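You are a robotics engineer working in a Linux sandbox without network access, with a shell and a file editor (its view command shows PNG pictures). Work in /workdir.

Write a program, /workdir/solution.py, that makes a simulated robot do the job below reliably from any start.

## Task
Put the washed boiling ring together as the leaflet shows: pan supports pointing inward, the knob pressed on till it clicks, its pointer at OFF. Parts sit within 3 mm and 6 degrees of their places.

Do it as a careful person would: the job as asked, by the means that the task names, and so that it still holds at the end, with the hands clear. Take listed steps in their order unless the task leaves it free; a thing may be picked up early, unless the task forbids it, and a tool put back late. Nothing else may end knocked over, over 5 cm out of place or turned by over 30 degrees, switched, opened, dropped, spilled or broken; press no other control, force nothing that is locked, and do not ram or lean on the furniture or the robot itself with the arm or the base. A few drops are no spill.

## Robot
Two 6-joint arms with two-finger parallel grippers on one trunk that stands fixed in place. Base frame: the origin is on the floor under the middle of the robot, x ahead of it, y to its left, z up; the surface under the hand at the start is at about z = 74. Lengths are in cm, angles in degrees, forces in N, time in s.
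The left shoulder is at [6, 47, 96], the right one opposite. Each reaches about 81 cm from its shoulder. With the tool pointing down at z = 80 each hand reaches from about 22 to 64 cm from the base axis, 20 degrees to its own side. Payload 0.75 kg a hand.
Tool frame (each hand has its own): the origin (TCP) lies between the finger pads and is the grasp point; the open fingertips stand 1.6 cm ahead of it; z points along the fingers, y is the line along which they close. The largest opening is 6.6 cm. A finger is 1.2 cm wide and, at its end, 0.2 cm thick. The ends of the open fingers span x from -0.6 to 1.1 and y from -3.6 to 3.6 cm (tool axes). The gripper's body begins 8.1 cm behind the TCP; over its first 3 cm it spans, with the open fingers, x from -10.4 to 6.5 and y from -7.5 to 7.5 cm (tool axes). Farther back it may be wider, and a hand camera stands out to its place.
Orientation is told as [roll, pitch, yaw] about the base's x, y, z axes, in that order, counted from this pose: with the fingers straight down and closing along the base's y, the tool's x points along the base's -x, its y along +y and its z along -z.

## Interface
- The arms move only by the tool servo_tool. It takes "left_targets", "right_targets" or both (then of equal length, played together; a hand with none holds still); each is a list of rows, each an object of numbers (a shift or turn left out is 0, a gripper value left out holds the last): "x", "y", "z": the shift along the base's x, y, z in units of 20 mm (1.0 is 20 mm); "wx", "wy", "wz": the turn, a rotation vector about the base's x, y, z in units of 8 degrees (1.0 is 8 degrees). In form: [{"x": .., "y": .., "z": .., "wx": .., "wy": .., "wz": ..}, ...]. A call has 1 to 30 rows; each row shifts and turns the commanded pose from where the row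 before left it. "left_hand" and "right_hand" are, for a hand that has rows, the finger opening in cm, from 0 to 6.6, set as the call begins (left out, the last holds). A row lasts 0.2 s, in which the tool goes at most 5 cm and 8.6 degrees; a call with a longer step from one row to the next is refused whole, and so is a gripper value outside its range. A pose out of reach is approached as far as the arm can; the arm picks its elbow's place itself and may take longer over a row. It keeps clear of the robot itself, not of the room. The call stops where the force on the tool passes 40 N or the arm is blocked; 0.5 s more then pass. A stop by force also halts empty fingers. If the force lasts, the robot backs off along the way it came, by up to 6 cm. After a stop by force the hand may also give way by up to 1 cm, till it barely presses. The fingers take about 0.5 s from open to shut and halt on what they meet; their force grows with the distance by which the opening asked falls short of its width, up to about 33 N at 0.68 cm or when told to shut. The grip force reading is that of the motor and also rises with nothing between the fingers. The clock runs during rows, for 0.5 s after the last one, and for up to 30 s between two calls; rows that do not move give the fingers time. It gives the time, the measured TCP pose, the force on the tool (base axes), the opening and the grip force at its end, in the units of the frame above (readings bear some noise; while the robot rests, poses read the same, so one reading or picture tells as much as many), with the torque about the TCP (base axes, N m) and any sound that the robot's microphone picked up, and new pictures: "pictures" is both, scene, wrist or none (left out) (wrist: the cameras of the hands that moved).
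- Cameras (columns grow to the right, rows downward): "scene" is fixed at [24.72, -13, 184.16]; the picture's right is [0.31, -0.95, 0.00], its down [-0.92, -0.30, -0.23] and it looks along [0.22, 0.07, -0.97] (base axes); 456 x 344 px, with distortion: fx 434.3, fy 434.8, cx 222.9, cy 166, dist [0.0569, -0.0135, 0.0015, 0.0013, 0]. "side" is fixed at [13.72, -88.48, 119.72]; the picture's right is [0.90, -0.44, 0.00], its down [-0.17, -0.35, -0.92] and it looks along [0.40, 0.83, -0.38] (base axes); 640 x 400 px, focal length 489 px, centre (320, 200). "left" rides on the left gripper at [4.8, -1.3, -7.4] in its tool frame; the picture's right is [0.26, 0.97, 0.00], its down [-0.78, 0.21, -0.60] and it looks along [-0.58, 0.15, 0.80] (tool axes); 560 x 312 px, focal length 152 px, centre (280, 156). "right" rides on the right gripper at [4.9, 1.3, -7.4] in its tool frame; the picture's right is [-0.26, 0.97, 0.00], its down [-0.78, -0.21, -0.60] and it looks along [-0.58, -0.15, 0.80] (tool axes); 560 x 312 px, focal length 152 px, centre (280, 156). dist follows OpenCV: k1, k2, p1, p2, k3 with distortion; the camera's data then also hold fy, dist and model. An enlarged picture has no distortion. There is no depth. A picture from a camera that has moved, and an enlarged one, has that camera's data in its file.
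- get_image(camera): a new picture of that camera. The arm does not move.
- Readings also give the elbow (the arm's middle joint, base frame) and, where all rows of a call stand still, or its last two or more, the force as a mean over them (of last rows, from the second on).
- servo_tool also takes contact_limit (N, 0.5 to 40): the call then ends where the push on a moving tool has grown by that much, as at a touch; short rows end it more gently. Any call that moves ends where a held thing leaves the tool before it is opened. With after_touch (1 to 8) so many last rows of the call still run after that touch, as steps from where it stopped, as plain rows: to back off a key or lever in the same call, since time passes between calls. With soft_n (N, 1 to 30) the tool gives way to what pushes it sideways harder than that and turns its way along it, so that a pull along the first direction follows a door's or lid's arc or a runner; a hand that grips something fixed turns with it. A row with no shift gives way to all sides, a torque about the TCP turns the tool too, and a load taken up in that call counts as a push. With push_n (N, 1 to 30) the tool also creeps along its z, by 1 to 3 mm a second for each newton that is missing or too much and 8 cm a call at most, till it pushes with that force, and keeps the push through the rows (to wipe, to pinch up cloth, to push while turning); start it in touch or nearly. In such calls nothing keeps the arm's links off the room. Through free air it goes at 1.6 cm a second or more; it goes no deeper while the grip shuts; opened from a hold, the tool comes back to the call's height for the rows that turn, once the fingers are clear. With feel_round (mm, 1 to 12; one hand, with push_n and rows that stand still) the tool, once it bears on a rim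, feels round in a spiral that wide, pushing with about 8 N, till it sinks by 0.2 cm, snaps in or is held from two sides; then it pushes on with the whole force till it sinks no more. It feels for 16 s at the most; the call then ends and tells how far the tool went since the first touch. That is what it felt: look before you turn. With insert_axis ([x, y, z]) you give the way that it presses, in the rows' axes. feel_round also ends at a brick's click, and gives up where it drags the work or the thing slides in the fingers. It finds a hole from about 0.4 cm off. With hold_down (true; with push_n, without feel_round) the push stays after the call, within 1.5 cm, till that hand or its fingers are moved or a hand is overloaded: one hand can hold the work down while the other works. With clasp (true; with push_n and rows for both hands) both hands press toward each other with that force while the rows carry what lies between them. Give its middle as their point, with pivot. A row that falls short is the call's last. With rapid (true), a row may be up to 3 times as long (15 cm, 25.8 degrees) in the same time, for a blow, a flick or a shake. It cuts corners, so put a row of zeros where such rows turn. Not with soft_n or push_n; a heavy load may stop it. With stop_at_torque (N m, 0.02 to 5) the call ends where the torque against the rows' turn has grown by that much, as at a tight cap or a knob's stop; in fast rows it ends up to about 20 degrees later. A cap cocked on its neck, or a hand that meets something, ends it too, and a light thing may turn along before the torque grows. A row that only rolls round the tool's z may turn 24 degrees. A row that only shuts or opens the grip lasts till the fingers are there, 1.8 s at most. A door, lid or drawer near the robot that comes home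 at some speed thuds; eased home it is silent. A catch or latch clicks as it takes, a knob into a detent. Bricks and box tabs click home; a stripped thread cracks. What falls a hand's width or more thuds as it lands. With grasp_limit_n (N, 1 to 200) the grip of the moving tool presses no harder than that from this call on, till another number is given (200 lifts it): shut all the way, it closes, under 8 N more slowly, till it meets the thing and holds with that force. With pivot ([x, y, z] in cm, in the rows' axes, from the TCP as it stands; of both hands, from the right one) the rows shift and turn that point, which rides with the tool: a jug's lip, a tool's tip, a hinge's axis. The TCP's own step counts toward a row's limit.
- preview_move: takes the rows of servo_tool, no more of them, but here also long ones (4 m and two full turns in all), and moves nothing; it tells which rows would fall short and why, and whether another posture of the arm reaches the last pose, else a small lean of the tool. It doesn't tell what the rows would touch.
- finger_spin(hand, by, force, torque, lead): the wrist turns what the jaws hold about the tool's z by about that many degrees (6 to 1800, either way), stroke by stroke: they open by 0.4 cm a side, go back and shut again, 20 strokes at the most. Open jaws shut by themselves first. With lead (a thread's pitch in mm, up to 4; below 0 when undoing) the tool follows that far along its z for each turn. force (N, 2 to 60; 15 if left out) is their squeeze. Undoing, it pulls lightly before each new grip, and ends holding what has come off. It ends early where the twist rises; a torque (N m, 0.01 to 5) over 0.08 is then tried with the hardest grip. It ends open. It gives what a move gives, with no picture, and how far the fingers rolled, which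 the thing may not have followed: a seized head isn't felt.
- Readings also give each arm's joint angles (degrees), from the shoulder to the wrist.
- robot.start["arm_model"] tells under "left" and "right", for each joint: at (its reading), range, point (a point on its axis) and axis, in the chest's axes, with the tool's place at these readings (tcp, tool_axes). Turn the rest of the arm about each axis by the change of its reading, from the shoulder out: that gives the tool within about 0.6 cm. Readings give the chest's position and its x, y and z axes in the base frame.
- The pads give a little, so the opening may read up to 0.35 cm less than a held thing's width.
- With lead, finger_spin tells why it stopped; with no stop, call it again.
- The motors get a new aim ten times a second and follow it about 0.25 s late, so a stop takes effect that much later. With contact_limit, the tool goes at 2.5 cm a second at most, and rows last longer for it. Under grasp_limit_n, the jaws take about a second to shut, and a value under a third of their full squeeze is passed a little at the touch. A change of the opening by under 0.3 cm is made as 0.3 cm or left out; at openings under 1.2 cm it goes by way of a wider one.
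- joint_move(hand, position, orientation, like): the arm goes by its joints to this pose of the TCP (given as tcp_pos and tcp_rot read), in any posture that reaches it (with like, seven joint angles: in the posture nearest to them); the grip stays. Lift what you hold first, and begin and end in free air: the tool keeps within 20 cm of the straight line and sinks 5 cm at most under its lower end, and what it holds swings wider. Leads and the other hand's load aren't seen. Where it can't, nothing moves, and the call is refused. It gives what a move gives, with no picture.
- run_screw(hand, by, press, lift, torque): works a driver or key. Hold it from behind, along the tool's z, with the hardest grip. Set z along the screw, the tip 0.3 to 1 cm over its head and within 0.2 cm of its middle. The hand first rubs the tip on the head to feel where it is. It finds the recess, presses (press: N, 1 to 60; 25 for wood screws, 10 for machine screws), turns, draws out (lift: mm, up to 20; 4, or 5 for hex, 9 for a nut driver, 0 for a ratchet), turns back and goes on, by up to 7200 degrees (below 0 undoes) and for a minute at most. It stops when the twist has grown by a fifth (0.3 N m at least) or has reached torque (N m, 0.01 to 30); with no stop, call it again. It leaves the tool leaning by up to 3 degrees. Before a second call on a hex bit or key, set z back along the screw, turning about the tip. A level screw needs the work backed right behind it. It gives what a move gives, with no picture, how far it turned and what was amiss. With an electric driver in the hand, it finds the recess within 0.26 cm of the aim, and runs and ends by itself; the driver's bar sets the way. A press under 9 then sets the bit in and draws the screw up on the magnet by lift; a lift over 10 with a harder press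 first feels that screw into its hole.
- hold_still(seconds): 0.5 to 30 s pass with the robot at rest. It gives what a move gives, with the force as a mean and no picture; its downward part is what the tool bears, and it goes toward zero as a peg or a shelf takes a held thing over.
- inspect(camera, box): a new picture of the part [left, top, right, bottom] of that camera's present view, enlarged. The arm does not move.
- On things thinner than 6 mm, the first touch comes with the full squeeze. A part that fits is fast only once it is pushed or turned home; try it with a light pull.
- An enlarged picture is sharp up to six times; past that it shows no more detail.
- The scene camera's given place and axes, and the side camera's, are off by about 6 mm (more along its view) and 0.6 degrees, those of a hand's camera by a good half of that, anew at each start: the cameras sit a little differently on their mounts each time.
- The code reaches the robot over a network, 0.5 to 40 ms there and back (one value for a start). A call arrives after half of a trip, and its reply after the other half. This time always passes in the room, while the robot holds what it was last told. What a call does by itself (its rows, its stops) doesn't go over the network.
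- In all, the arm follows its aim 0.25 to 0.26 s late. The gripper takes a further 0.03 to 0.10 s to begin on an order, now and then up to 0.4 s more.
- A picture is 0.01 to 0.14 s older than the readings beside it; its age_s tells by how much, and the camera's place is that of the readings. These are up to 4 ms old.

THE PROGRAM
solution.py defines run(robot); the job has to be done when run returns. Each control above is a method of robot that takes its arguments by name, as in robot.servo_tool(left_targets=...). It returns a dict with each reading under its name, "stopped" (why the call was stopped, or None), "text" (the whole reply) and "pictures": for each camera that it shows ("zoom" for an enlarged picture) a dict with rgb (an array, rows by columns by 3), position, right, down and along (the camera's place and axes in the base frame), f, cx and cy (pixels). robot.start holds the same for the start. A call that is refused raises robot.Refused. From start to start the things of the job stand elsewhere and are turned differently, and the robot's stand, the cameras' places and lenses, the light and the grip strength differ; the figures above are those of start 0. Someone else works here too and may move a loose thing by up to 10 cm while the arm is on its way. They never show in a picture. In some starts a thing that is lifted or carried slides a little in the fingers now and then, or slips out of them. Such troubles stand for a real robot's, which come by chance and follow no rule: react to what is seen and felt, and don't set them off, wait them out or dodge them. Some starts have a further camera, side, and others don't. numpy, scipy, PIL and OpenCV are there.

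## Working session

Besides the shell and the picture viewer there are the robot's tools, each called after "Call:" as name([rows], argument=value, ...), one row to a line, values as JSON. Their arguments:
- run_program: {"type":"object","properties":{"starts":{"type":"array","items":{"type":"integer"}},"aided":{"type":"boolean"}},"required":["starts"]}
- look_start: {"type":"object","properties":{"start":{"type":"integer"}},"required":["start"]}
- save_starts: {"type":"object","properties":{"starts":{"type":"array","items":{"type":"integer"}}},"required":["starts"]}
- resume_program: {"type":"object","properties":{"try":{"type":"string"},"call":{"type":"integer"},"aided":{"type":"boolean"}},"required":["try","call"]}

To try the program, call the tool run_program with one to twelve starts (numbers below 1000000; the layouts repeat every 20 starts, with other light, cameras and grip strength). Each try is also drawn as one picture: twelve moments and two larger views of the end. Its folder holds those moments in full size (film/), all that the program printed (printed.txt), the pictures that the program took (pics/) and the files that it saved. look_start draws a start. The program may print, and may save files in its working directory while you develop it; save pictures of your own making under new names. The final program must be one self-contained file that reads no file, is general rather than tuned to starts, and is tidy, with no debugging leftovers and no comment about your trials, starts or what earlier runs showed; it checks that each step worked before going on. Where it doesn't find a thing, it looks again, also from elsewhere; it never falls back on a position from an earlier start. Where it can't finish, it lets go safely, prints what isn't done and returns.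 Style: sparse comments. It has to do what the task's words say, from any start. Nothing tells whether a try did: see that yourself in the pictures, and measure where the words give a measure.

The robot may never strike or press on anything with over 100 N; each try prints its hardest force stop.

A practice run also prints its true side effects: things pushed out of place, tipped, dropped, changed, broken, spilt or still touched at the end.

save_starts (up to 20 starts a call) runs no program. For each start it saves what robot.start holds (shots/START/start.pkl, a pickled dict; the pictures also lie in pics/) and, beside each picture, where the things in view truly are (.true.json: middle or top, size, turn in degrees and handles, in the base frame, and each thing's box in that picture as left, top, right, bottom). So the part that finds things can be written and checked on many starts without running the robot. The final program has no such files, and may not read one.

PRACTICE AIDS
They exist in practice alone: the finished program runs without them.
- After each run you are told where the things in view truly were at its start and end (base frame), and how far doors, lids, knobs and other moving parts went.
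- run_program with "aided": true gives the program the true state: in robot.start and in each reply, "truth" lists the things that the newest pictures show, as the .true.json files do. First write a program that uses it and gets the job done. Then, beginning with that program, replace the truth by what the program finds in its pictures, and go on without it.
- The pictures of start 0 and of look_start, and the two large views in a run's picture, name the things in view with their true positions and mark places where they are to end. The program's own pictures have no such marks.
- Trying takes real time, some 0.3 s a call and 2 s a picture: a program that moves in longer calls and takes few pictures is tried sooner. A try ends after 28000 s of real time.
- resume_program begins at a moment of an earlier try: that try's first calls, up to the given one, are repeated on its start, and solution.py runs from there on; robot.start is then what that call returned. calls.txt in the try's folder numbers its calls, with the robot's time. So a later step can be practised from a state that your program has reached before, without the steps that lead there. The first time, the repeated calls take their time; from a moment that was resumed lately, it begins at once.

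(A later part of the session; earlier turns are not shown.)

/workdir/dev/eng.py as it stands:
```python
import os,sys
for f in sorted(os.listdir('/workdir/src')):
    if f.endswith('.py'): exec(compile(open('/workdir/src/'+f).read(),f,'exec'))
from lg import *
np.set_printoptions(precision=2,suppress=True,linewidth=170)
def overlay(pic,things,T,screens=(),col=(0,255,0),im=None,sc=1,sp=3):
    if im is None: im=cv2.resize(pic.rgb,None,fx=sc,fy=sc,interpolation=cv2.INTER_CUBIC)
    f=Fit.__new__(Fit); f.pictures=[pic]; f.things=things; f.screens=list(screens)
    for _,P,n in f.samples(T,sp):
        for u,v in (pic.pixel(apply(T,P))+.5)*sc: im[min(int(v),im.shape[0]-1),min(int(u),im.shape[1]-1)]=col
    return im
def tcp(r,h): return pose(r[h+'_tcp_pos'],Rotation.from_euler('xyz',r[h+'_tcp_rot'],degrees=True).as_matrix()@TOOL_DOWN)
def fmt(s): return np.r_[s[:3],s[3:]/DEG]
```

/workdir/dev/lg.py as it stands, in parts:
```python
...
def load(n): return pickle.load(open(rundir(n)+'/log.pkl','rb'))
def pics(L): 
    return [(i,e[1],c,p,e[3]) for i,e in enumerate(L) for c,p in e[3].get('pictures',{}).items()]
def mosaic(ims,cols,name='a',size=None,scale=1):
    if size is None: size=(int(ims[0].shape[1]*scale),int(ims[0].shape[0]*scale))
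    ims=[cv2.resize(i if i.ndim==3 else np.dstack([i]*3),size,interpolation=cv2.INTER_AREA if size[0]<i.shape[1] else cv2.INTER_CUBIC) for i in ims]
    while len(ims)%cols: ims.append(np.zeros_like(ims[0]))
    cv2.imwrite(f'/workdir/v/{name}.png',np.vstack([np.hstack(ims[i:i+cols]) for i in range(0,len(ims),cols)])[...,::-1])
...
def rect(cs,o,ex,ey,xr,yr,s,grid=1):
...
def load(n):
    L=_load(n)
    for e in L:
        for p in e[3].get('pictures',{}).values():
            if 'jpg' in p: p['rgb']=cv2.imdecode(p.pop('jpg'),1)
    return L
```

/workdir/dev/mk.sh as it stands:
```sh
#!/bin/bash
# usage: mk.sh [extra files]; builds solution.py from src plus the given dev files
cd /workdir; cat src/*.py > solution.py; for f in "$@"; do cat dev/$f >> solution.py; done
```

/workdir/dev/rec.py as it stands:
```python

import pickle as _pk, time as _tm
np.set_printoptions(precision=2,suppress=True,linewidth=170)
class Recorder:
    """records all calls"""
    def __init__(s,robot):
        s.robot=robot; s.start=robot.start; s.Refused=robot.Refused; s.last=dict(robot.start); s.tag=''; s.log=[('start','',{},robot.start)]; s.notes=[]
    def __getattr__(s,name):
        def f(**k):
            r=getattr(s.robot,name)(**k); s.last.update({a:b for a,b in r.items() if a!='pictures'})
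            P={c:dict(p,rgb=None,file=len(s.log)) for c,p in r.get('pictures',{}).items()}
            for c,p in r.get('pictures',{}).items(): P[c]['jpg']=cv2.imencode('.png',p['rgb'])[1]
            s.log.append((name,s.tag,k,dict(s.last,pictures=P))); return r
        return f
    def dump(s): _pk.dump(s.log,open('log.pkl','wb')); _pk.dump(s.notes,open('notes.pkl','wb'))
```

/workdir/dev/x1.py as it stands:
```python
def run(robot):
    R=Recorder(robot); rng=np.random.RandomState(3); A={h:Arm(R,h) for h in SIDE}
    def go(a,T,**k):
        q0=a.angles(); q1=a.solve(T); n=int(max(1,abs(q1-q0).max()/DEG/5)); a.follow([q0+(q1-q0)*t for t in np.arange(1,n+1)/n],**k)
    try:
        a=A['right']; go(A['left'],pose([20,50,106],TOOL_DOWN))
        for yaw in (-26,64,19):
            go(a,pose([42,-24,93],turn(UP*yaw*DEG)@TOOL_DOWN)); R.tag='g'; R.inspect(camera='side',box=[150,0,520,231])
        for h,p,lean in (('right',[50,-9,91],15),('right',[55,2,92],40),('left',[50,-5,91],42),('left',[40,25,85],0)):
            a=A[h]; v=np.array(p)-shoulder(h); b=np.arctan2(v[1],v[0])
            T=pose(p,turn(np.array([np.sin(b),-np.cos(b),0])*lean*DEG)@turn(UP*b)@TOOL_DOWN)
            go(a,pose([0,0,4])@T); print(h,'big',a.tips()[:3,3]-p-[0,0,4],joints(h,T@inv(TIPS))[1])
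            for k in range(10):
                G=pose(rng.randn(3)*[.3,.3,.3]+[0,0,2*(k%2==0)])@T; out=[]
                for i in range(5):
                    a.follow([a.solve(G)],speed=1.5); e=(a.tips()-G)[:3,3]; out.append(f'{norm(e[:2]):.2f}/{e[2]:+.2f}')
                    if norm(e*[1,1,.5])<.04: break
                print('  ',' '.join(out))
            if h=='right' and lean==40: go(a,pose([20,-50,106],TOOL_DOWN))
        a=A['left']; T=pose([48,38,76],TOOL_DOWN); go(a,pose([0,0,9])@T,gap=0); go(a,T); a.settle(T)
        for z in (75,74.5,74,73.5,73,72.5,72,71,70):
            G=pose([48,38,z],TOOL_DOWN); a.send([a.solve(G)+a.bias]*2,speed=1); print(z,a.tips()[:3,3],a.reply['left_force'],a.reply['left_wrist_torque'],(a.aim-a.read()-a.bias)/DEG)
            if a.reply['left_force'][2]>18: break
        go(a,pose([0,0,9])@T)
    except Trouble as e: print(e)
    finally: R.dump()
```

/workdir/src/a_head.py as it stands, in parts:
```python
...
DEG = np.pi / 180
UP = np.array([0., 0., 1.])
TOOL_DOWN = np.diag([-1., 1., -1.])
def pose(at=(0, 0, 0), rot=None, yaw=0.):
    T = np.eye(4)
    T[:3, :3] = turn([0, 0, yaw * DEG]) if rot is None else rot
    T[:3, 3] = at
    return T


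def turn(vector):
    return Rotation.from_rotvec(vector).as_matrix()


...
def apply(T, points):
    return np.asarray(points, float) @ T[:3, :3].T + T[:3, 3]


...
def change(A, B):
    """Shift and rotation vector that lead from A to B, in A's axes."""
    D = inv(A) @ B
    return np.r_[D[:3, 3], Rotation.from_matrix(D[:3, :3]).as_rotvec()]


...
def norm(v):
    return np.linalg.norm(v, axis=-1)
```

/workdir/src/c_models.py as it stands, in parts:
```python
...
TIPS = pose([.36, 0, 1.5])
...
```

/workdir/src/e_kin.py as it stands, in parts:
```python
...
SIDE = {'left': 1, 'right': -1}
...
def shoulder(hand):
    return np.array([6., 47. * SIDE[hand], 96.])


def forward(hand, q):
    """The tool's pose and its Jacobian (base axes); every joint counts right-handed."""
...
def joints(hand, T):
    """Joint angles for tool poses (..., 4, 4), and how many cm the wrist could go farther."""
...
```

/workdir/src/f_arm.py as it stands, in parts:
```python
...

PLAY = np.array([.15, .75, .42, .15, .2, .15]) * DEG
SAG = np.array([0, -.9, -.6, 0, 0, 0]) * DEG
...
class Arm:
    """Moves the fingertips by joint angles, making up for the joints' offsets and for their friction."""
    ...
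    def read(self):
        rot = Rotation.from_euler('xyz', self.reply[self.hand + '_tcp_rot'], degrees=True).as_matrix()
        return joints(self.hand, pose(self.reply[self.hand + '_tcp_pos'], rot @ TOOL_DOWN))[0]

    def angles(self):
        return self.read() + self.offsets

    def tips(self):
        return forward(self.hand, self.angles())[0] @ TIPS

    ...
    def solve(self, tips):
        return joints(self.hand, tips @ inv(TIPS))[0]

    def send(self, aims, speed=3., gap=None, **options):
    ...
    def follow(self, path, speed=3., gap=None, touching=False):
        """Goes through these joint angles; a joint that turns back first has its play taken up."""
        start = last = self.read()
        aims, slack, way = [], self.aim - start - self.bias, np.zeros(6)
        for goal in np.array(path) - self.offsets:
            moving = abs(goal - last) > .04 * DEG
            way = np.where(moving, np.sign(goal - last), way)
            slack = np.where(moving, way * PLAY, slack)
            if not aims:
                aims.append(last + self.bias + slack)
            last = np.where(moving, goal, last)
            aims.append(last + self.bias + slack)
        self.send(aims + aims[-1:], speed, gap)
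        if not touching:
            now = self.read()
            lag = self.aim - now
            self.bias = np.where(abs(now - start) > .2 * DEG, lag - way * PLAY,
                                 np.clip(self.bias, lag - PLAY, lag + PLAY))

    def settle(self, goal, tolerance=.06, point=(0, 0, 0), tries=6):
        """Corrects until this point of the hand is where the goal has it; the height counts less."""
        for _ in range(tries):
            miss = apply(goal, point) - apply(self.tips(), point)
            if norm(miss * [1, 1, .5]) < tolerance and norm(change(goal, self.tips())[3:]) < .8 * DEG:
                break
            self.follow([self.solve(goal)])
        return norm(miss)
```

View /workdir/v/a.png

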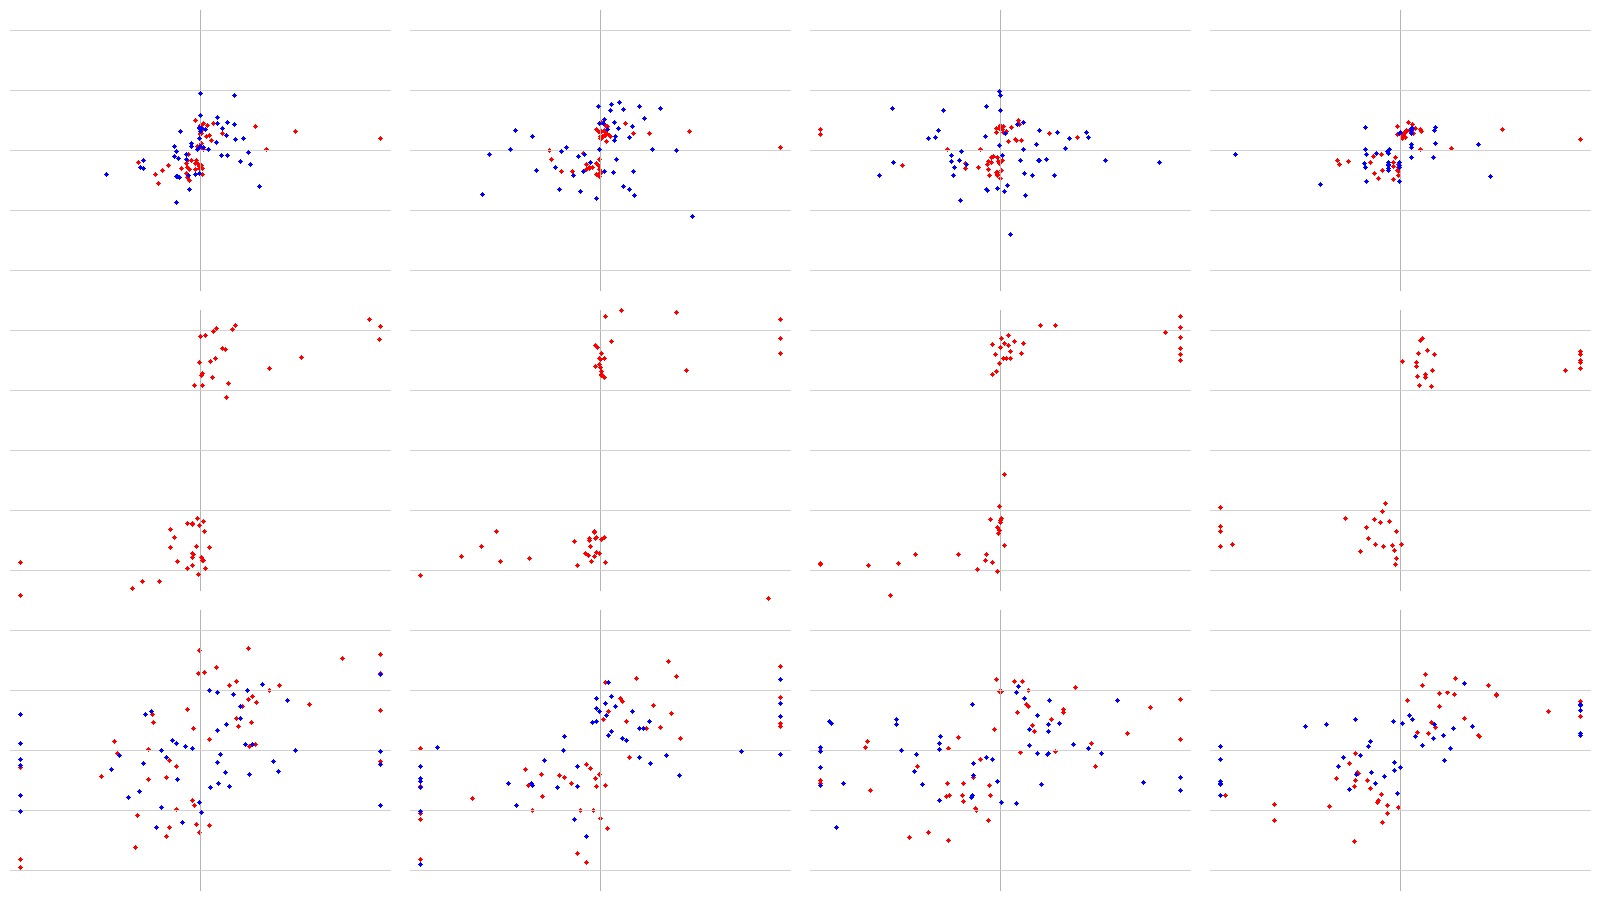

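View /workdir/v/b.png

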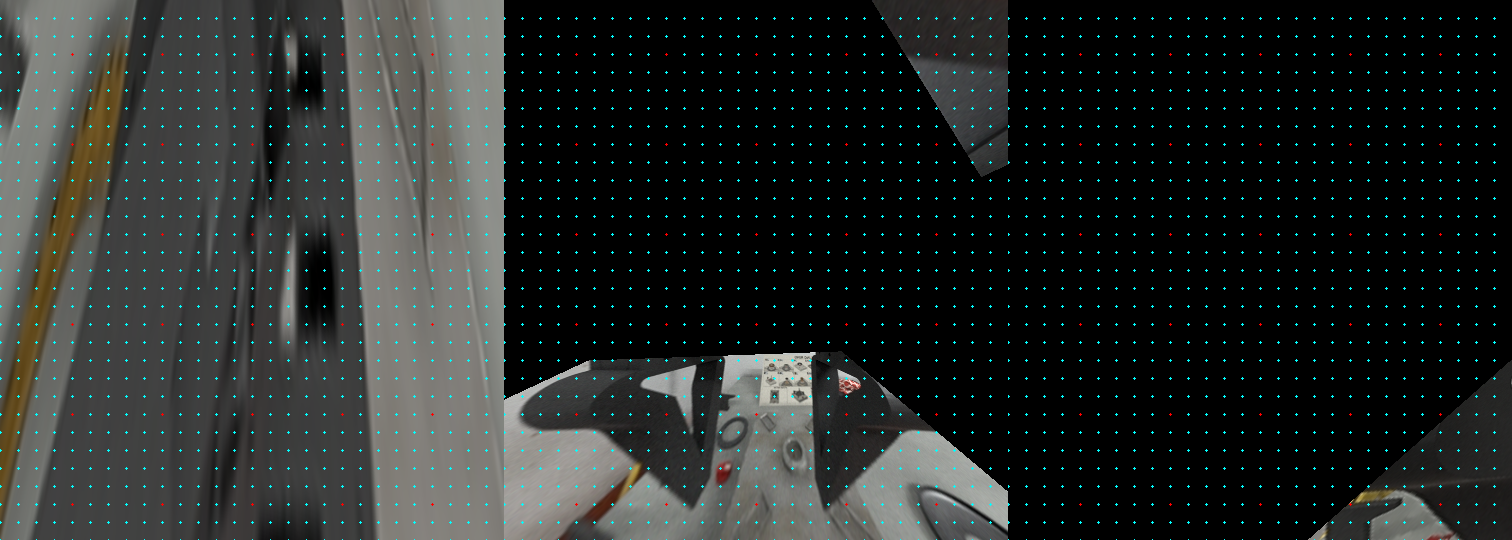

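```bash
cd /workdir/dev; cat > t4.py <<'E'
from eng import *
L=load('010_start0'); ims=[]
for (i,tag,c,p,r) in [x for x in pics(L) if x[1]=='g']:
    T=tcp(r,'right')@TIPS; a=T[:3,0] if abs(T[:3,0]@p['right'])>abs(T[:3,1]@p['right']) else T[:3,1]; print(T[:3,0]@p['right'],T[:3,1]@p['right'])
    ims.append(rect([p],T[:3,3],a,-T[:3,2],(-14,14),(-2,28),18))
mosaic(ims,3,'b')
L=load('008_start0')
for e in L[1:12]: print(e[0],e[3]['time'],e[3]['right_tcp_pos'],e[3]['right_tcp_rot'],e[3]['right_joint angles'],e[3]['left_tcp_pos'],e[3]['left_tcp_rot'],e[3]['left_joint angles'])
L=load('009_start0')
for e in L[3:12]:
    for c,p in e[3]['pictures'].items(): print(c,e[3]['left_tcp_pos'],e[3]['left_tcp_rot'],p['position'],p['along'])
E
python t4.py
```

```text
-0.9999375466323633 0.008625936664120403
-0.001675146336855555 -0.9999141689189092
-0.7045764477917891 -0.7096079963889417
servo_tool 2.2 [43.44, -12.32, 91.88] [-0.2, -11.2, 0.4] [46.0, 28.2, 0.0, 77.6, -8.7, 66.7, 48.5] [27.51, 8.71, 106.32] [0.8, 0.6, -0.2] [60.6, 17.0, 0.0, 66.7, 0.2, 97.3, 60.4]
hold_still 3.2 [43.49, -12.27, 91.81] [-0.1, -11.2, 0.4] [45.9, 28.3, 0.0, 77.5, -8.8, 66.7, 48.5] [27.51, 8.71, 106.33] [0.8, 0.6, -0.2] [60.6, 17.0, 0.0, 66.6, 0.2, 97.4, 60.4]
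hold_still 4.7 [43.52, -12.26, 91.82] [-0.1, -11.3, 0.4] [45.9, 28.4, 0.0, 77.4, -8.8, 66.6, 48.5] [27.52, 8.71, 106.33] [0.7, 0.6, -0.2] [60.6, 17.0, 0.0, 66.6, 0.2, 97.4, 60.4]
hold_still 7.3 [43.58, -12.23, 91.88] [0.0, -11.3, 0.4] [45.9, 28.4, 0.0, 77.3, -8.8, 66.6, 48.5] [27.52, 8.7, 106.34] [0.7, 0.6, -0.2] [60.6, 17.0, 0.0, 66.6, 0.2, 97.4, 60.4]
hold_still 11.8 [43.63, -12.19, 91.86] [0.0, -11.4, 0.3] [45.9, 28.4, 0.0, 77.2, -8.8, 66.6, 48.5] [27.53, 8.7, 106.36] [0.7, 0.6, -0.2] [60.6, 17.0, 0.0, 66.5, 0.2, 97.4, 60.4]
hold_still 20.3 [43.69, -12.16, 91.86] [0.1, -11.5, 0.3] [45.9, 28.5, 0.0, 77.1, -8.8, 66.5, 48.5] [27.53, 8.7, 106.36] [0.7, 0.6, -0.2] [60.6, 17.0, 0.0, 66.5, 0.2, 97.5, 60.4]
servo_tool 21.5 [44.04, -12.15, 91.9] [0.1, -11.6, 0.3] [45.6, 28.9, 0.0, 76.4, -8.8, 66.7, 48.2] [27.53, 8.7, 106.36] [0.7, 0.6, -0.2] [60.6, 17.0, 0.0, 66.5, 0.2, 97.5, 60.4]
servo_tool 22.6 [44.47, -12.1, 91.91] [0.1, -11.7, 0.3] [45.3, 29.6, 0.0, 75.2, -8.8, 67.1, 47.9] [27.53, 8.7, 106.36] [0.7, 0.6, -0.2] [60.6, 17.0, 0.0, 66.5, 0.2, 97.5, 60.4]
servo_tool 23.8 [44.91, -12.19, 91.98] [0.1, -11.7, 0.3] [44.9, 30.0, 0.0, 74.4, -8.8, 67.4, 47.4] [27.53, 8.7, 106.36] [0.7, 0.6, -0.2] [60.6, 17.0, 0.0, 66.5, 0.2, 97.5, 60.4]
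servo_tool 24.9 [45.23, -12.13, 91.96] [0.1, -11.7, 0.3] [44.7, 30.6, 0.0, 73.4, -8.8, 67.8, 47.1] [27.54, 8.7, 106.36] [0.7, 0.6, -0.2] [60.6, 17.0, 0.0, 66.5, 0.2, 97.5, 60.4]
servo_tool 26.1 [45.23, -12.14, 91.95] [0.1, -11.7, 0.3] [44.7, 30.6, 0.0, 73.4, -8.7, 67.8, 47.1] [27.54, 8.7, 106.36] [0.7, 0.6, -0.1] [60.6, 17.0, 0.0, 66.5, 0.2, 97.5, 60.4]
scene [20.07, 50.05, 106.59] [-1.0, 0.1, -0.1] [ 24.72 -13.   184.16] [ 0.22  0.07 -0.97]
left [44.7, 2.5, 92.14] [-33.8, 25.2, 52.8] [ 41.42   3.19 100.44] [ 0.38 -0.03 -0.93]
zoom [44.7, 2.5, 92.14] [-33.8, 25.2, 52.8] [ 41.42   3.19 100.44] [ 0.38 -0.03 -0.93]
zoom [44.7, 2.5, 92.14] [-33.8, 25.2, 52.8] [ 41.42   3.19 100.44] [ 0.38 -0.03 -0.93]
left [41.56, -7.16, 90.51] [1.4, -36.8, -49.5] [35.08 -1.79 93.5 ] [ 0.74 -0.6  -0.29]
zoom [41.56, -7.16, 90.51] [1.4, -36.8, -49.5] [35.09 -1.79 93.5 ] [ 0.74 -0.6  -0.29]
zoom [41.56, -7.16, 90.51] [1.4, -36.8, -49.5] [35.09 -1.79 93.5 ] [ 0.74 -0.6  -0.29]
```

View /workdir/v/b.png

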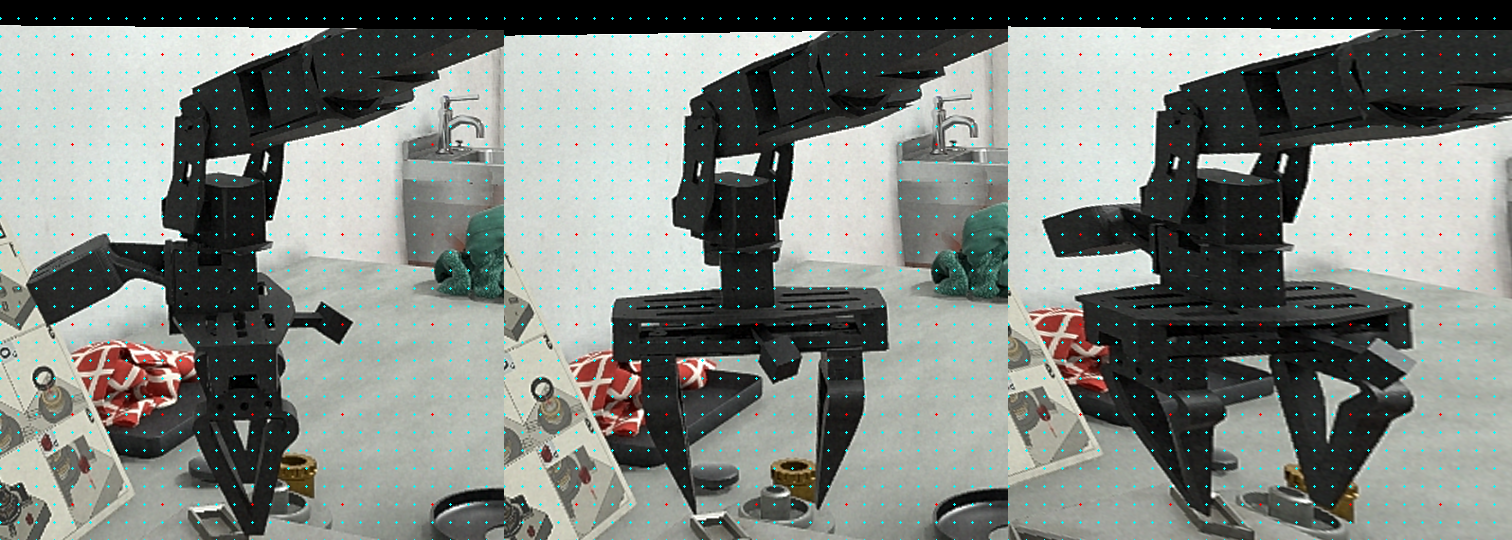

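```bash
cd /workdir/dev; cat > t3.py <<'E'
from eng import *
import sys
n=sys.argv[1]; L=load(n)
def qr(r,h): return np.array(r[h+'_joint angles'])[[0,1,3,4,5,6]]*[-SIDE[h],1,1,-SIDE[h],1,-SIDE[h]]*DEG
h='left'; k0=0
cmd=tcp(L[0][3],h); cmd=pose(cmd[:3,3]+[0,0,.75],TOOL_DOWN); prev=qr(L[0][3],h); pc=prev; pp=0
for i,(name,tag,k,r) in enumerate(L[1:],1):
    if name=='servo_tool' and h+'_targets' in k:
        for w in k[h+'_targets']:
            cmd=pose(cmd[:3,3]+2*np.array([w.get(a,0) for a in 'xyz']),turn(np.array([w.get(a,0) for a in('wx','wy','wz')])*8*DEG)@cmd[:3,:3])
        q=qr(r,h); qc=joints(h,cmd)[0]; k0+=1
        if 3<k0<42: print(len(k[h+'_targets']),((qc-pc)/DEG)[:5],((q-prev)/DEG)[:5],((qc-q)/DEG)[:5],np.array(r[h+'_tcp_pos'])-pp,forward(h,q)[0][:3,3]-r[h+'_tcp_pos'])
        prev=q; pc=qc; pp=np.array(r[h+'_tcp_pos'])
E
python t3.py 010_start0
```

```text
3 [ 0.75 -2.56  4.48 -1.04 -4.21] [ 0.8 -0.8  4.1 -1.2 -4.4] [-0.06 -2.05 -0.68  0.42 -0.04] [ 0.32  0.61 -1.08] [ 0.01  0.01 -0.04]
3 [-0.61 -0.2  -1.36  0.33  0.62] [-0.4 -0.2 -0.6  0.3  0.2] [-0.28 -2.04 -1.44  0.45  0.38] [-0.18 -0.35  0.52] [-0.01 -0.04  0.08]
5 [-0.2   3.93 -0.88  0.12 -1.94] [-0.2  2.  -0.8  0.  -1.7] [-0.28 -0.12 -1.51  0.58  0.13] [ 0.25 -0.67 -1.27] [-0.02 -0.   -0.02]
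3 [-0.    0.42  0.91  0.07  0.5 ] [0.  0.5 0.1 0.2 0.2] [-0.28 -0.19 -0.7   0.45  0.44] [-0.12  0.09 -0.68] [ 0.05  0.02 -0.05]
3 [ 0.31 -0.01 -0.94 -0.51 -0.41] [ 0.1  0.2 -0.7 -0.9  0.3] [-0.07 -0.41 -0.94  0.84 -0.27] [ 0.09 -0.16  0.26] [ 0.02  0.01 -0.09]
3 [-0.3  -0.96  1.55  1.14 -0.49] [-0.1  0.   1.2  1.4 -0.9] [-0.27 -1.37 -0.59  0.58  0.13] [ 0.01  0.28 -0.77] [ 0.    0.   -0.01]
3 [ 0.3  -0.28 -1.39 -1.07  0.91] [ 0.  -0.1 -1.2 -1.   1.3] [ 0.03 -1.54 -0.77  0.52 -0.25] [-0.09 -0.23  0.66] [0.01 0.01 0.04]
4 [-0.72 -1.83 -0.39  1.08  1.83] [-0.5 -1.  -0.4  1.1  1.9] [-0.2  -2.38 -0.76  0.5  -0.32] [-0.49 -0.03  1.16] [ 0.03  0.04 -0.08]
3 [ 0.4  -0.74  0.01 -0.51 -0.48] [ 0.1 -1.  -0.1 -0.4 -1. ] [ 0.11 -2.12 -0.64  0.38  0.2 ] [ 0.3  -0.16  1.48] [-0.04 -0.03 -0.07]
4 [-0.3   1.81  0.8   0.48  1.37] [0.  0.  0.9 0.4 1.2] [-0.19 -0.31 -0.74  0.47  0.37] [-0.33  0.53 -0.97] [-0.04 -0.03 -0.05]
3 [-0.06  0.27 -1.69 -0.61 -0.61] [-0.1  0.2 -1.4 -0.3 -0.1] [-0.15 -0.25 -1.04  0.16 -0.14] [ 0.18 -0.47  0.73] [-0.04 -0.06  0.05]
3 [-0.    0.04  1.29  0.39 -0.09] [ 0.   0.1  0.7 -0.1 -0.1] [-0.16 -0.3  -0.45  0.64 -0.13] [-0.13  0.15 -0.51] [-0.06 -0.06 -0.06]
4 [ 0.72  1.75  0.19 -0.51 -2.14] [ 0.6  1.7  0.3 -0.5 -2.2] [-0.04 -0.26 -0.56  0.63 -0.07] [ 0.63  0.04 -1.71] [ 0.02 -0.   -0.07]
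3 [-0.38  0.07 -0.96  0.42  0.45] [-0.2  0.  -0.4  0.4  0.4] [-0.22 -0.19 -1.12  0.65 -0.02] [-0.02 -0.09  0.11] [-0.05 -0.04  0.02]
3 [ 0.3  -1.51  1.26 -0.51 -0.84] [ 0.   0.   0.6 -0.1 -0.8] [ 0.08 -1.7  -0.46  0.25 -0.05] [-0.02  0.   -0.28] [-0.05 -0.05  0.04]
3 [ 0.   -0.07 -1.08 -0.13  0.81] [ 0.   0.  -0.3  0.   0.8] [ 0.08 -1.77 -1.24  0.11 -0.04] [-0.06  0.08  0.12] [-0.06 -0.05 -0.04]
3 [-0.   -0.01  0.01  0.03 -0.73] [ 0.1  0.  -0.5 -0.1 -0.3] [-0.02 -1.78 -0.73  0.24 -0.47] [ 0.14 -0.22  0.45] [ 0.04  0.03 -0.05]
4 [ 0.11 -3.54  3.79 -0.11  1.04] [ 0.1 -3.3  3.5 -0.5  0.4] [-0.01 -2.02 -0.44  0.63  0.16] [-0.69  0.99  1.09] [-0.05 -0.03  0.04]
3 [-0.4  -0.33 -0.89  0.82  0.19] [ 0.  -0.3 -0.2  0.7  0.4] [-0.41 -2.05 -1.13  0.75 -0.05] [0.03 0.07 0.48] [ 0.02  0.02 -0.03]
4 [ 0.    1.6  -0.02 -0.64 -0.52] [ 0.   0.  -0.1 -0.6 -0.6] [-0.4  -0.45 -1.05  0.72  0.04] [ 0.   -0.25  0.22] [ 0.05  0.04 -0.03]
3 [-0.    0.1   0.83  0.56  0.88] [-0.2  0.   0.4  0.7  0.9] [-0.2  -0.35 -0.63  0.58  0.01] [-0.22  0.31 -0.55] [-0.04 -0.04  0.01]
3 [ 0.3  -0.01 -1.   -0.63 -0.96] [ 0.   0.  -0.5 -0.6 -0.9] [ 0.1  -0.37 -1.12  0.55 -0.05] [ 0.16 -0.37  0.56] [-0.03 -0.06  0.03]
4 [ 0.06  2.17  1.22  0.69 -1.85] [ 0.1  2.   0.3  0.6 -1.6] [ 0.06 -0.19 -0.2   0.64 -0.29] [ 0.3  -0.06 -2.19] [ 0.   -0.02  0.02]
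3 [-0.    0.11  0.21 -0.62 -0.32] [ 0.   0.1  0.6 -0.6 -0.6] [ 0.06 -0.19 -0.59  0.62 -0.02] [-0.09 -0.02 -0.35] [-0.05 -0.02 -0.05]
3 [-0.   -0.   -1.14  0.43  0.69] [ 0.   0.1 -0.7  0.5  0.6] [ 0.06 -0.29 -1.04  0.56  0.07] [0.11 0.01 0.24] [-0.02 -0.04 -0.03]
3 [ 0.    0.    1.02 -0.61 -0.59] [ 0.   0.   0.4 -0.5 -0.4] [ 0.06 -0.29 -0.42  0.45 -0.11] [-0.09 -0.03 -0.26] [-0.03 -0.04  0.03]
4 [-0.   -1.5  -0.87  0.45  0.46] [ 0.   0.  -0.2  0.3  0.3] [ 0.05 -1.79 -1.08  0.6   0.04] [0.04 0.03 0.12] [-0.03 -0.03 -0.01]
4 [-0.63 -2.28  2.09  0.29  0.85] [-0.3 -2.   1.4  0.3  0.7] [-0.28 -2.07 -0.4   0.6   0.19] [-0.64  0.26  1.09] [ 0.   -0.02  0.04]
3 [ 0.   -0.28 -1.11 -0.37  0.25] [ 0.  -0.2 -0.3 -0.2  0.3] [-0.28 -2.15 -1.21  0.43  0.13] [-0.01 -0.1   0.47] [ 0.01  0.02 -0.05]
3 [-0.   -0.04  0.93  0.58 -0.45] [ 0.  -0.1  0.   0.   0.1] [-0.28 -2.09 -0.27  1.01 -0.41] [-0.02  0.02  0.02] [0.01 0.02 0.03]
3 [-0.    0.    0.13  0.27 -0.21] [ 0.   0.   0.1  0.6 -0.3] [-0.28 -2.09 -0.24  0.68 -0.32] [0.09 0.05 0.04] [ 0.04  0.02 -0.02]
4 [ 0.    1.5  -0.03 -0.64  0.48] [ 0.   0.   0.4 -0.4 -0.1] [-0.27 -0.6  -0.67  0.44  0.25] [-0.14  0.05 -0.26] [ 0.04  0.01 -0.03]
4 [ 0.53  2.31 -1.39 -0.13 -1.84] [ 0.2  1.8 -0.7  0.  -1.7] [ 0.06 -0.09 -1.36  0.31  0.11] [ 0.58 -0.32 -1.2 ] [ 0.04  0.01 -0.02]
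3 [ 0.06  0.48 -0.24 -0.28  0.66] [ 0.1  0.5 -0.3 -0.4  0.7] [ 0.02 -0.11 -1.31  0.43  0.07] [-0.01  0.07 -0.46] [ 0.01  0.04 -0.09]
3 [-0.3  -1.59  1.17  0.55 -1.03] [ 0.   0.   0.2  0.2 -0.6] [-0.29 -1.7  -0.34  0.79 -0.36] [ 0.06 -0.01 -0.09] [ 0.03  0.02 -0.01]
3 [-0.05 -0.1   0.    0.   -0.  ] [0.  0.  0.1 0.  0. ] [-0.34 -1.8  -0.43  0.79 -0.37] [-0.01  0.    0.02] [ 0.02  0.05 -0.1 ]
3 [-0.07 -0.07 -0.    0.12 -0.04] [ 0.  -0.1  0.2  0.  -0.3] [-0.4  -1.77 -0.64  0.9  -0.1 ] [ 0.    0.   -0.05] [ 0.02  0.04 -0.01]
4 [-0.   -1.58 -2.39 -0.1   3.72] [-0.1 -1.3 -1.9  0.   3.8] [-0.3  -2.05 -1.13  0.81 -0.18] [-0.15  0.17  2.03] [-0.06 -0.04  0.01]
```

```bash
cd /workdir; python - <<'E'
s=open('src/f_arm.py').read()
i=s.index('    def settle(')
s=s[:i]+'''    def trim(self, goal, point):
        """Joint angles that bring this point of the hand to its goal, sparing the joints with much play."""
        q, now = self.angles(), self.tips()
        tool, J = forward(self.hand, q)
        J[:3] += np.cross(J[3:].T, apply(now, point) - tool[:3, 3]).T
        miss = np.r_[apply(goal, point) - apply(now, point), now[:3, :3] @ change(now, goal)[3:]]
        weight = 1 / np.array([.015, .015, .06, .7 * DEG, .7 * DEG, .7 * DEG])
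        A = np.vstack([J * weight[:, None], np.diag(1 / (np.array([1, .15, .3, .4, .6, .6]) * DEG))])
        return q + np.linalg.lstsq(A, np.r_[miss * weight, np.zeros(6)], rcond=None)[0]

    def settle(self, goal, point=(0, 0, 0), within=(.07, .15), tries=7):
        """Corrects until this point of the hand is where the goal has it, within so much across and in height."""
        for _ in range(tries):
            miss = apply(goal, point) - apply(self.tips(), point)
            if norm(miss) > .5 or norm(change(goal, self.tips())[3:]) > 1.5 * DEG:
                self.follow([self.solve(goal)], speed=1.)
            elif norm(miss[:2]) > within[0] or abs(miss[2]) > within[1]:
                self.follow([self.trim(goal, point)], speed=1.)
            else:
                return True
        return False
'''
s=s.replace("moving = abs(goal - last) > .04 * DEG","moving = abs(goal - last) > np.where(slack * (goal - last) < 0, .03 * DEG + .15 * PLAY, .02 * DEG)")
s=s.replace("PLAY = np.array([.15, .75, .42, .15, .2, .15])","PLAY = np.array([.15, .8, .35, .08, .08, .1])")
open('src/f_arm.py','w').write(s)
s=open('dev/x1.py').read()
a=s.index("        for yaw in"); b=s.index("        for h,p,lean")
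s=s[:a]+s[b:]
a=s.index("                G=pose(rng"); b=s.index("            if h=='right' and")
s=s[:a]+'''                G=pose(rng.randn(3)*[.3,.3,.3]+[0,0,2*(k%2==0)])@T; out=[]
                for i in range(7):
                    if a.settle(G,tries=1): break
                    e=(a.tips()-G)[:3,3]; out.append(f'{norm(e[:2]):.2f}/{e[2]:+.2f}')
                print('  ',' '.join(out))
'''+s[b:]
a=s.index("        a=A['left']; T"); b=s.index("    except")
s=s[:a]+s[b:]
open('dev/x1.py','w').write(s)
E
dev/mk.sh rec.py x1.py
```

```text
(no output)
```

Call:
run_program(starts=[5], aided=true)

```text
start 5: the program ran to its end; ended at 242 s after 179 calls; force stops 0; side effects: none; picture: runs/011_start5/film.png
truly, at the start (base frame, cm): boiling ring body middle [49.9, 1.1, 78.5], turned -91.0 degrees; pan support middle [29.2, -31.8, 78.1], turned -77.0 degrees; pan support middle [43.7, -30.0, 78.1], turned -91.0 degrees; pan support middle [49.1, -31.7, 78.1], turned -90.0 degrees; pan support middle [66.5, -25.2, 78.1], turned -117.0 degrees; drip dish middle [36.9, 29.8, 74.9], turned 3.0 degrees; burner head middle [54.7, 22.1, 76.5], turned -92.0 degrees; large flame crown middle [34.1, -19.8, 75.1], turned -86.0 degrees; burner cover ring middle [55.4, -20.0, 74.4], turned -93.0 degrees; small flame crown middle [64.8, 20.7, 75.7], turned 100.0 degrees; burner cap middle [57.3, 39.4, 74.8], turned 85.0 degrees; gas knob middle [44.2, -19.7, 75.1], turned -81.0 degrees
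truly, at the end (base frame, cm): boiling ring body middle [49.9, 1.1, 78.5], turned -91.0 degrees; pan support middle [29.2, -31.8, 78.1], turned -77.0 degrees; pan support middle [43.7, -30.0, 78.1], turned -91.0 degrees; pan support middle [49.1, -31.7, 78.1], turned -90.0 degrees; pan support middle [66.5, -25.2, 78.1], turned -117.0 degrees; drip dish middle [36.9, 29.8, 74.9], turned 3.0 degrees; burner head middle [54.7, 22.1, 76.5], turned -92.0 degrees; large flame crown middle [34.1, -19.8, 75.1], turned -86.0 degrees; burner cover ring middle [55.4, -20.0, 74.4], turned -93.0 degrees; small flame crown middle [64.8, 20.7, 75.7], turned 100.0 degrees; burner cap middle [57.3, 39.4, 74.8], turned 85.0 degrees; gas knob middle [44.2, -19.7, 75.1], turned -81.0 degrees
right big [ 0.04 -0.18 -0.31] 5.340354717998274
   0.10/-0.12 0.13/-0.13 0.08/-0.10 0.15/+0.03 0.04/-0.00
   0.26/-0.29 0.04/+0.05
   0.06/+0.26 0.09/-0.14 0.09/-0.05 0.08/-0.05 0.07/-0.10 0.19/-0.17 0.05/-0.08
   0.10/-0.19 0.08/+0.15 0.09/+0.12 0.08/+0.13 0.18/-0.04 0.25/-0.22 0.09/+0.13
   0.14/+0.34 0.08/+0.04 0.08/-0.29 0.08/-0.19 0.11/-0.10 0.06/-0.11
   0.13/+0.11 0.06/+0.07
   0.11/+0.23 0.12/+0.21 0.02/-0.02
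   0.04/+0.41 0.04/-0.01
   0.16/+0.00 0.07/+0.04 0.06/+0.14
   0.11/+0.07 0.04/-0.04
right big [ 0.07  0.12 -0.05] 3.396360222771378
   0.18/+0.05 0.16/-0.23 0.06/-0.08
   0.17/-0.52 0.10/+0.07 0.17/+0.27 0.08/+0.17 0.13/-0.09 0.12/-0.06 0.02/+0.19
   0.14/-0.28 0.11/-0.01 0.10/+0.40 0.12/-0.09 0.11/-0.11 0.10/-0.03 0.19/-0.25
   0.12/+0.38 0.17/-0.41 0.14/-0.11 0.09/-0.07 0.09/-0.13 0.14/-0.16 0.12/-0.05
   0.10/-0.05 0.08/+0.19 0.07/+0.04
   0.07/+0.26 0.19/+0.07 0.07/-0.19 0.07/-0.06
   0.09/-0.44 0.09/-0.14 0.06/+0.14
   0.11/+0.27 0.06/+0.06
   0.17/+0.01 0.17/-0.03 0.13/+0.04 0.02/+0.28 0.06/-0.04
   0.23/+0.53 0.12/+0.35 0.14/+0.05 0.06/-0.20 0.17/-0.02 0.16/+0.05 0.11/-0.24
left big [ 0.11  0.3  -1.98] 5.424407804545005
   0.45/-0.20 0.08/+0.02 0.14/+0.23 0.14/+0.17 0.15/+0.07 0.06/+0.14
   0.05/+0.37 0.06/-0.11
   0.17/-0.23 0.11/+0.29 0.20/-0.06 0.07/+0.09
   0.21/+0.24 0.13/-0.03 0.15/-0.34 0.10/+0.01 0.11/+0.01 0.09/-0.06 0.06/+0.14
   0.06/-0.49 0.05/-0.11
   0.20/+0.42 0.05/+0.06
   0.06/-0.39 0.26/+0.04 0.17/+0.36 0.06/+0.13
   0.13/-0.18 0.05/-0.21 0.03/-0.19 0.04/-0.18 0.13/+0.02 0.08/+0.09 0.10/-0.00
   0.12/-0.14 0.05/+0.29 0.15/-0.12 0.08/+0.12 0.04/+0.30 0.06/+0.19 0.06/+0.11
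   0.17/+0.48 0.10/+0.11 0.04/+0.04
left big [ 0.46 -0.32  0.37] 18.406707999094593
   0.11/-0.20 0.10/-0.25 0.07/-0.10 0.05/-0.07
   0.14/+0.05 0.24/-0.14 0.12/+0.04 0.05/-0.16 0.17/+0.05 0.04/-0.04
   0.18/+0.13 0.06/+0.34 0.22/+0.03 0.11/-0.07 0.05/-0.09
   0.10/+0.04 0.11/-0.10 0.12/-0.06 0.07/-0.05
   0.23/+0.07 0.14/+0.11 0.17/-0.08 0.07/-0.00 0.03/+0.08
   0.14/-0.00 0.04/-0.13
   0.06/+0.14
   0.08/-0.03 0.11/-0.23 0.13/-0.11 0.14/-0.08 0.10/-0.05 0.17/-0.02 0.14/+0.07
   0.14/-0.12 0.06/-0.06
   0.21/-0.15 0.08/-0.19 0.10/-0.13 0.05/-0.12
```

```bash
cd /workdir; cat runs/011_start5/printed.txt | head -14
```

```text
right big [ 0.04 -0.18 -0.31] 5.340354717998274
   0.10/-0.12 0.13/-0.13 0.08/-0.10 0.15/+0.03 0.04/-0.00
   0.26/-0.29 0.04/+0.05
   0.06/+0.26 0.09/-0.14 0.09/-0.05 0.08/-0.05 0.07/-0.10 0.19/-0.17 0.05/-0.08
   0.10/-0.19 0.08/+0.15 0.09/+0.12 0.08/+0.13 0.18/-0.04 0.25/-0.22 0.09/+0.13
   0.14/+0.34 0.08/+0.04 0.08/-0.29 0.08/-0.19 0.11/-0.10 0.06/-0.11
   0.13/+0.11 0.06/+0.07
   0.11/+0.23 0.12/+0.21 0.02/-0.02
   0.04/+0.41 0.04/-0.01
   0.16/+0.00 0.07/+0.04 0.06/+0.14
   0.11/+0.07 0.04/-0.04
right big [ 0.07  0.12 -0.05] 3.396360222771378
   0.18/+0.05 0.16/-0.23 0.06/-0.08
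   0.17/-0.52 0.10/+0.07 0.17/+0.27 0.08/+0.17 0.13/-0.09 0.12/-0.06 0.02/+0.19
```

```bash
cd /workdir; cat > dev/x2.py <<'E'
def run(robot):
    R=Recorder(robot); rng=np.random.RandomState(3); A={h:Arm(R,h) for h in SIDE}
    def go(a,T,**k):
        q0=a.angles(); q1=a.solve(T); n=int(max(1,abs(q1-q0).max()/DEG/5)); a.follow([q0+(q1-q0)*t for t in np.arange(1,n+1)/n],**k)
    def qr(r,h): return np.array(r[h+'_joint angles'])[[0,1,3,4,5,6]]*[-SIDE[h],1,1,-SIDE[h],1,-SIDE[h]]
    try:
        go(A['left'],pose([20,50,106],TOOL_DOWN))
        h,p,lean='right',[53,0,92],35
        a=A[h]; v=np.array(p)-shoulder(h); b=np.arctan2(v[1],v[0])
        T=pose(p,turn(np.array([np.sin(b),-np.cos(b),0])*lean*DEG)@turn(UP*b)@TOOL_DOWN); go(a,T); a.reply=R.hold_still(seconds=2)
        for j,d in ((4,.15),(0,.08),(2,.25)):
            q0=qr(a.reply,h); p0=np.array(a.reply[h+'_tcp_pos']); c0=a.aim.copy(); print('joint',j)
            for s in [1]*6+[-1]*6:
                a.send([a.aim+np.eye(6)[j]*s*d*DEG]); r1=a.reply; a.reply=R.hold_still(seconds=1)
                print(round((a.aim-c0)[j]/DEG,2),qr(r1,h)-q0,r1[h+'_tcp_pos']-p0,'|',qr(a.reply,h)-q0,a.reply[h+'_tcp_pos']-p0)
    except Trouble as e: print(e)
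    finally: R.dump()
E
dev/mk.sh rec.py x2.py
```

```text
(no output)
```

Call:
run_program(starts=[5], aided=true)

```text
start 5: the program ran to its end; ended at 90 s after 75 calls; force stops 0; side effects: none; picture: runs/012_start5/film.png
truly, at the start (base frame, cm): boiling ring body middle [49.9, 1.1, 78.5], turned -91.0 degrees; pan support middle [29.2, -31.8, 78.1], turned -77.0 degrees; pan support middle [43.7, -30.0, 78.1], turned -91.0 degrees; pan support middle [49.1, -31.7, 78.1], turned -90.0 degrees; pan support middle [66.5, -25.2, 78.1], turned -117.0 degrees; drip dish middle [36.9, 29.8, 74.9], turned 3.0 degrees; burner head middle [54.7, 22.1, 76.5], turned -92.0 degrees; large flame crown middle [34.1, -19.8, 75.1], turned -86.0 degrees; burner cover ring middle [55.4, -20.0, 74.4], turned -93.0 degrees; small flame crown middle [64.8, 20.7, 75.7], turned 100.0 degrees; burner cap middle [57.3, 39.4, 74.8], turned 85.0 degrees; gas knob middle [44.2, -19.7, 75.1], turned -81.0 degrees
truly, at the end (base frame, cm): boiling ring body middle [49.9, 1.1, 78.5], turned -91.0 degrees; pan support middle [29.2, -31.8, 78.1], turned -77.0 degrees; pan support middle [43.7, -30.0, 78.1], turned -91.0 degrees; pan support middle [49.1, -31.7, 78.1], turned -90.0 degrees; pan support middle [66.5, -25.2, 78.1], turned -117.0 degrees; drip dish middle [36.9, 29.8, 74.9], turned 3.0 degrees; burner head middle [54.7, 22.1, 76.5], turned -92.0 degrees; large flame crown middle [34.1, -19.8, 75.1], turned -86.0 degrees; burner cover ring middle [55.4, -20.0, 74.4], turned -93.0 degrees; small flame crown middle [64.8, 20.7, 75.7], turned 100.0 degrees; burner cap middle [57.3, 39.4, 74.8], turned 85.0 degrees; gas knob middle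 [44.2, -19.7, 75.1], turned -81.0 degrees; boiling ring leaflet middle [84.2, 6.1, 87.3], turned -85.0 degrees
01 0.01 0.01] | [ 0.1  0.  -0.2  0.   0.1  0. ] [0.01 0.02 0.01]
0.24 [ 0.2  0.  -0.2 -0.1  0.1  0.2] [-0.1   0.11  0.  ] | [ 0.2  0.  -0.2 -0.1  0.1  0.2] [-0.1   0.12  0.  ]
0.32 [ 0.3  0.  -0.2 -0.2 -0.1  0.2] [-0.17  0.25  0.02] | [ 0.3  0.1 -0.1 -0.1 -0.3  0.1] [-0.17  0.29 -0.02]
0.4 [ 0.4  0.   0.2 -0.1 -0.5  0.1] [-0.22  0.28 -0.15] | [ 0.4  0.   0.2 -0.1 -0.5  0.1] [-0.24  0.29 -0.16]
0.48 [ 0.4  0.   0.2 -0.1 -0.5  0.1] [-0.27  0.32 -0.17] | [ 0.5  0.1  0.2 -0.1 -0.5  0.1] [-0.3   0.37 -0.17]
0.4 [ 0.5  0.1  0.4 -0.1 -0.6  0.1] [-0.33  0.36 -0.26] | [ 0.5  0.   0.4 -0.1 -0.6  0.1] [-0.34  0.36 -0.28]
0.32 [ 0.5  0.   0.5 -0.1 -0.7  0.1] [-0.32  0.34 -0.33] | [ 0.5  0.   0.5 -0.1 -0.7  0.1] [-0.33  0.33 -0.34]
0.24 [ 0.5  0.   0.6  0.  -0.7 -0.1] [-0.34  0.34 -0.34] | [ 0.5  0.   0.6  0.  -0.7 -0.1] [-0.34  0.33 -0.35]
0.16 [ 0.4  0.   0.6  0.  -0.7 -0.2] [-0.3   0.29 -0.35] | [ 0.4  0.   0.6  0.  -0.7 -0.2] [-0.28  0.26 -0.35]
0.08 [ 0.2  0.   0.5  0.1 -0.3 -0.1] [-0.29  0.09 -0.38] | [ 0.2  0.   0.5  0.1 -0.3 -0.1] [-0.28  0.1  -0.35]
0.0 [ 0.1  0.   0.4  0.1 -0.2 -0.1] [-0.15  0.03 -0.3 ] | [ 0.1  0.   0.3  0.1 -0.2 -0.1] [-0.13  0.04 -0.28]
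joint 2
0.25 [ 0.   0.   0.   0.  -0.1  0. ] [0.03 0.02 0.03] | [ 0.   0.   0.   0.  -0.2  0. ] [0.03 0.02 0.01]
0.5 [ 0.   0.   0.2  0.  -0.2  0. ] [-0.02 -0.01 -0.14] | [ 0.   0.1  0.2  0.  -0.2  0. ] [-0.02 -0.02 -0.15]
0.75 [ 0.   0.1  0.4  0.  -0.2  0. ] [-0.05 -0.07 -0.23] | [ 0.   0.1  0.4  0.  -0.2  0. ] [-0.06 -0.08 -0.26]
1.0 [ 0.   0.1  0.4  0.  -0.2  0. ] [-0.06 -0.09 -0.28] | [ 0.   0.1  0.5  0.  -0.3  0. ] [-0.06 -0.09 -0.33]
1.25 [ 0.   0.1  1.1  0.1 -0.2 -0.1] [-0.26 -0.25 -0.78] | [ 0.   0.1  1.1  0.1 -0.1 -0.1] [-0.27 -0.26 -0.79]
1.5 [ 0.   0.1  1.4  0.1 -0.3 -0.1] [-0.33 -0.31 -0.99] | [ 0.   0.1  1.5  0.1 -0.4 -0.1] [-0.34 -0.33 -1.03]
1.25 [ 0.   0.1  1.3  0.1  0.  -0.1] [-0.35 -0.34 -0.95] | [ 0.   0.1  1.2  0.1  0.  -0.1] [-0.32 -0.34 -0.91]
1.0 [ 0.   0.1  0.7  0.1  0.3 -0.1] [-0.24 -0.26 -0.62] | [ 0.   0.1  0.6  0.1  0.  -0.1] [-0.18 -0.22 -0.55]
0.75 [ 0.   0.1  0.6  0.1  0.1 -0.2] [-0.18 -0.22 -0.54] | [ 0.   0.1  0.6  0.1  0.  -0.2] [-0.15 -0.2  -0.51]
0.5 [ 0.   0.1  0.3  0.1  0.2 -0.2] [-0.12 -0.13 -0.35] | [ 0.   0.2  0.2  0.1  0.2 -0.2] [-0.11 -0.12 -0.33]
0.25 [ 0.   0.2  0.1  0.1  0.2 -0.2] [-0.05 -0.08 -0.24] | [ 0.   0.2 -0.2  0.1  0.4 -0.2] [-0.01 -0.06 -0.11]
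0.0 [ 0.   0.2 -0.3  0.1  0.4 -0.2] [ 0.02 -0.03 -0.01] | [ 0.   0.2 -0.4  0.1  0.4 -0.2] [ 0.03 -0.02  0.01]
```

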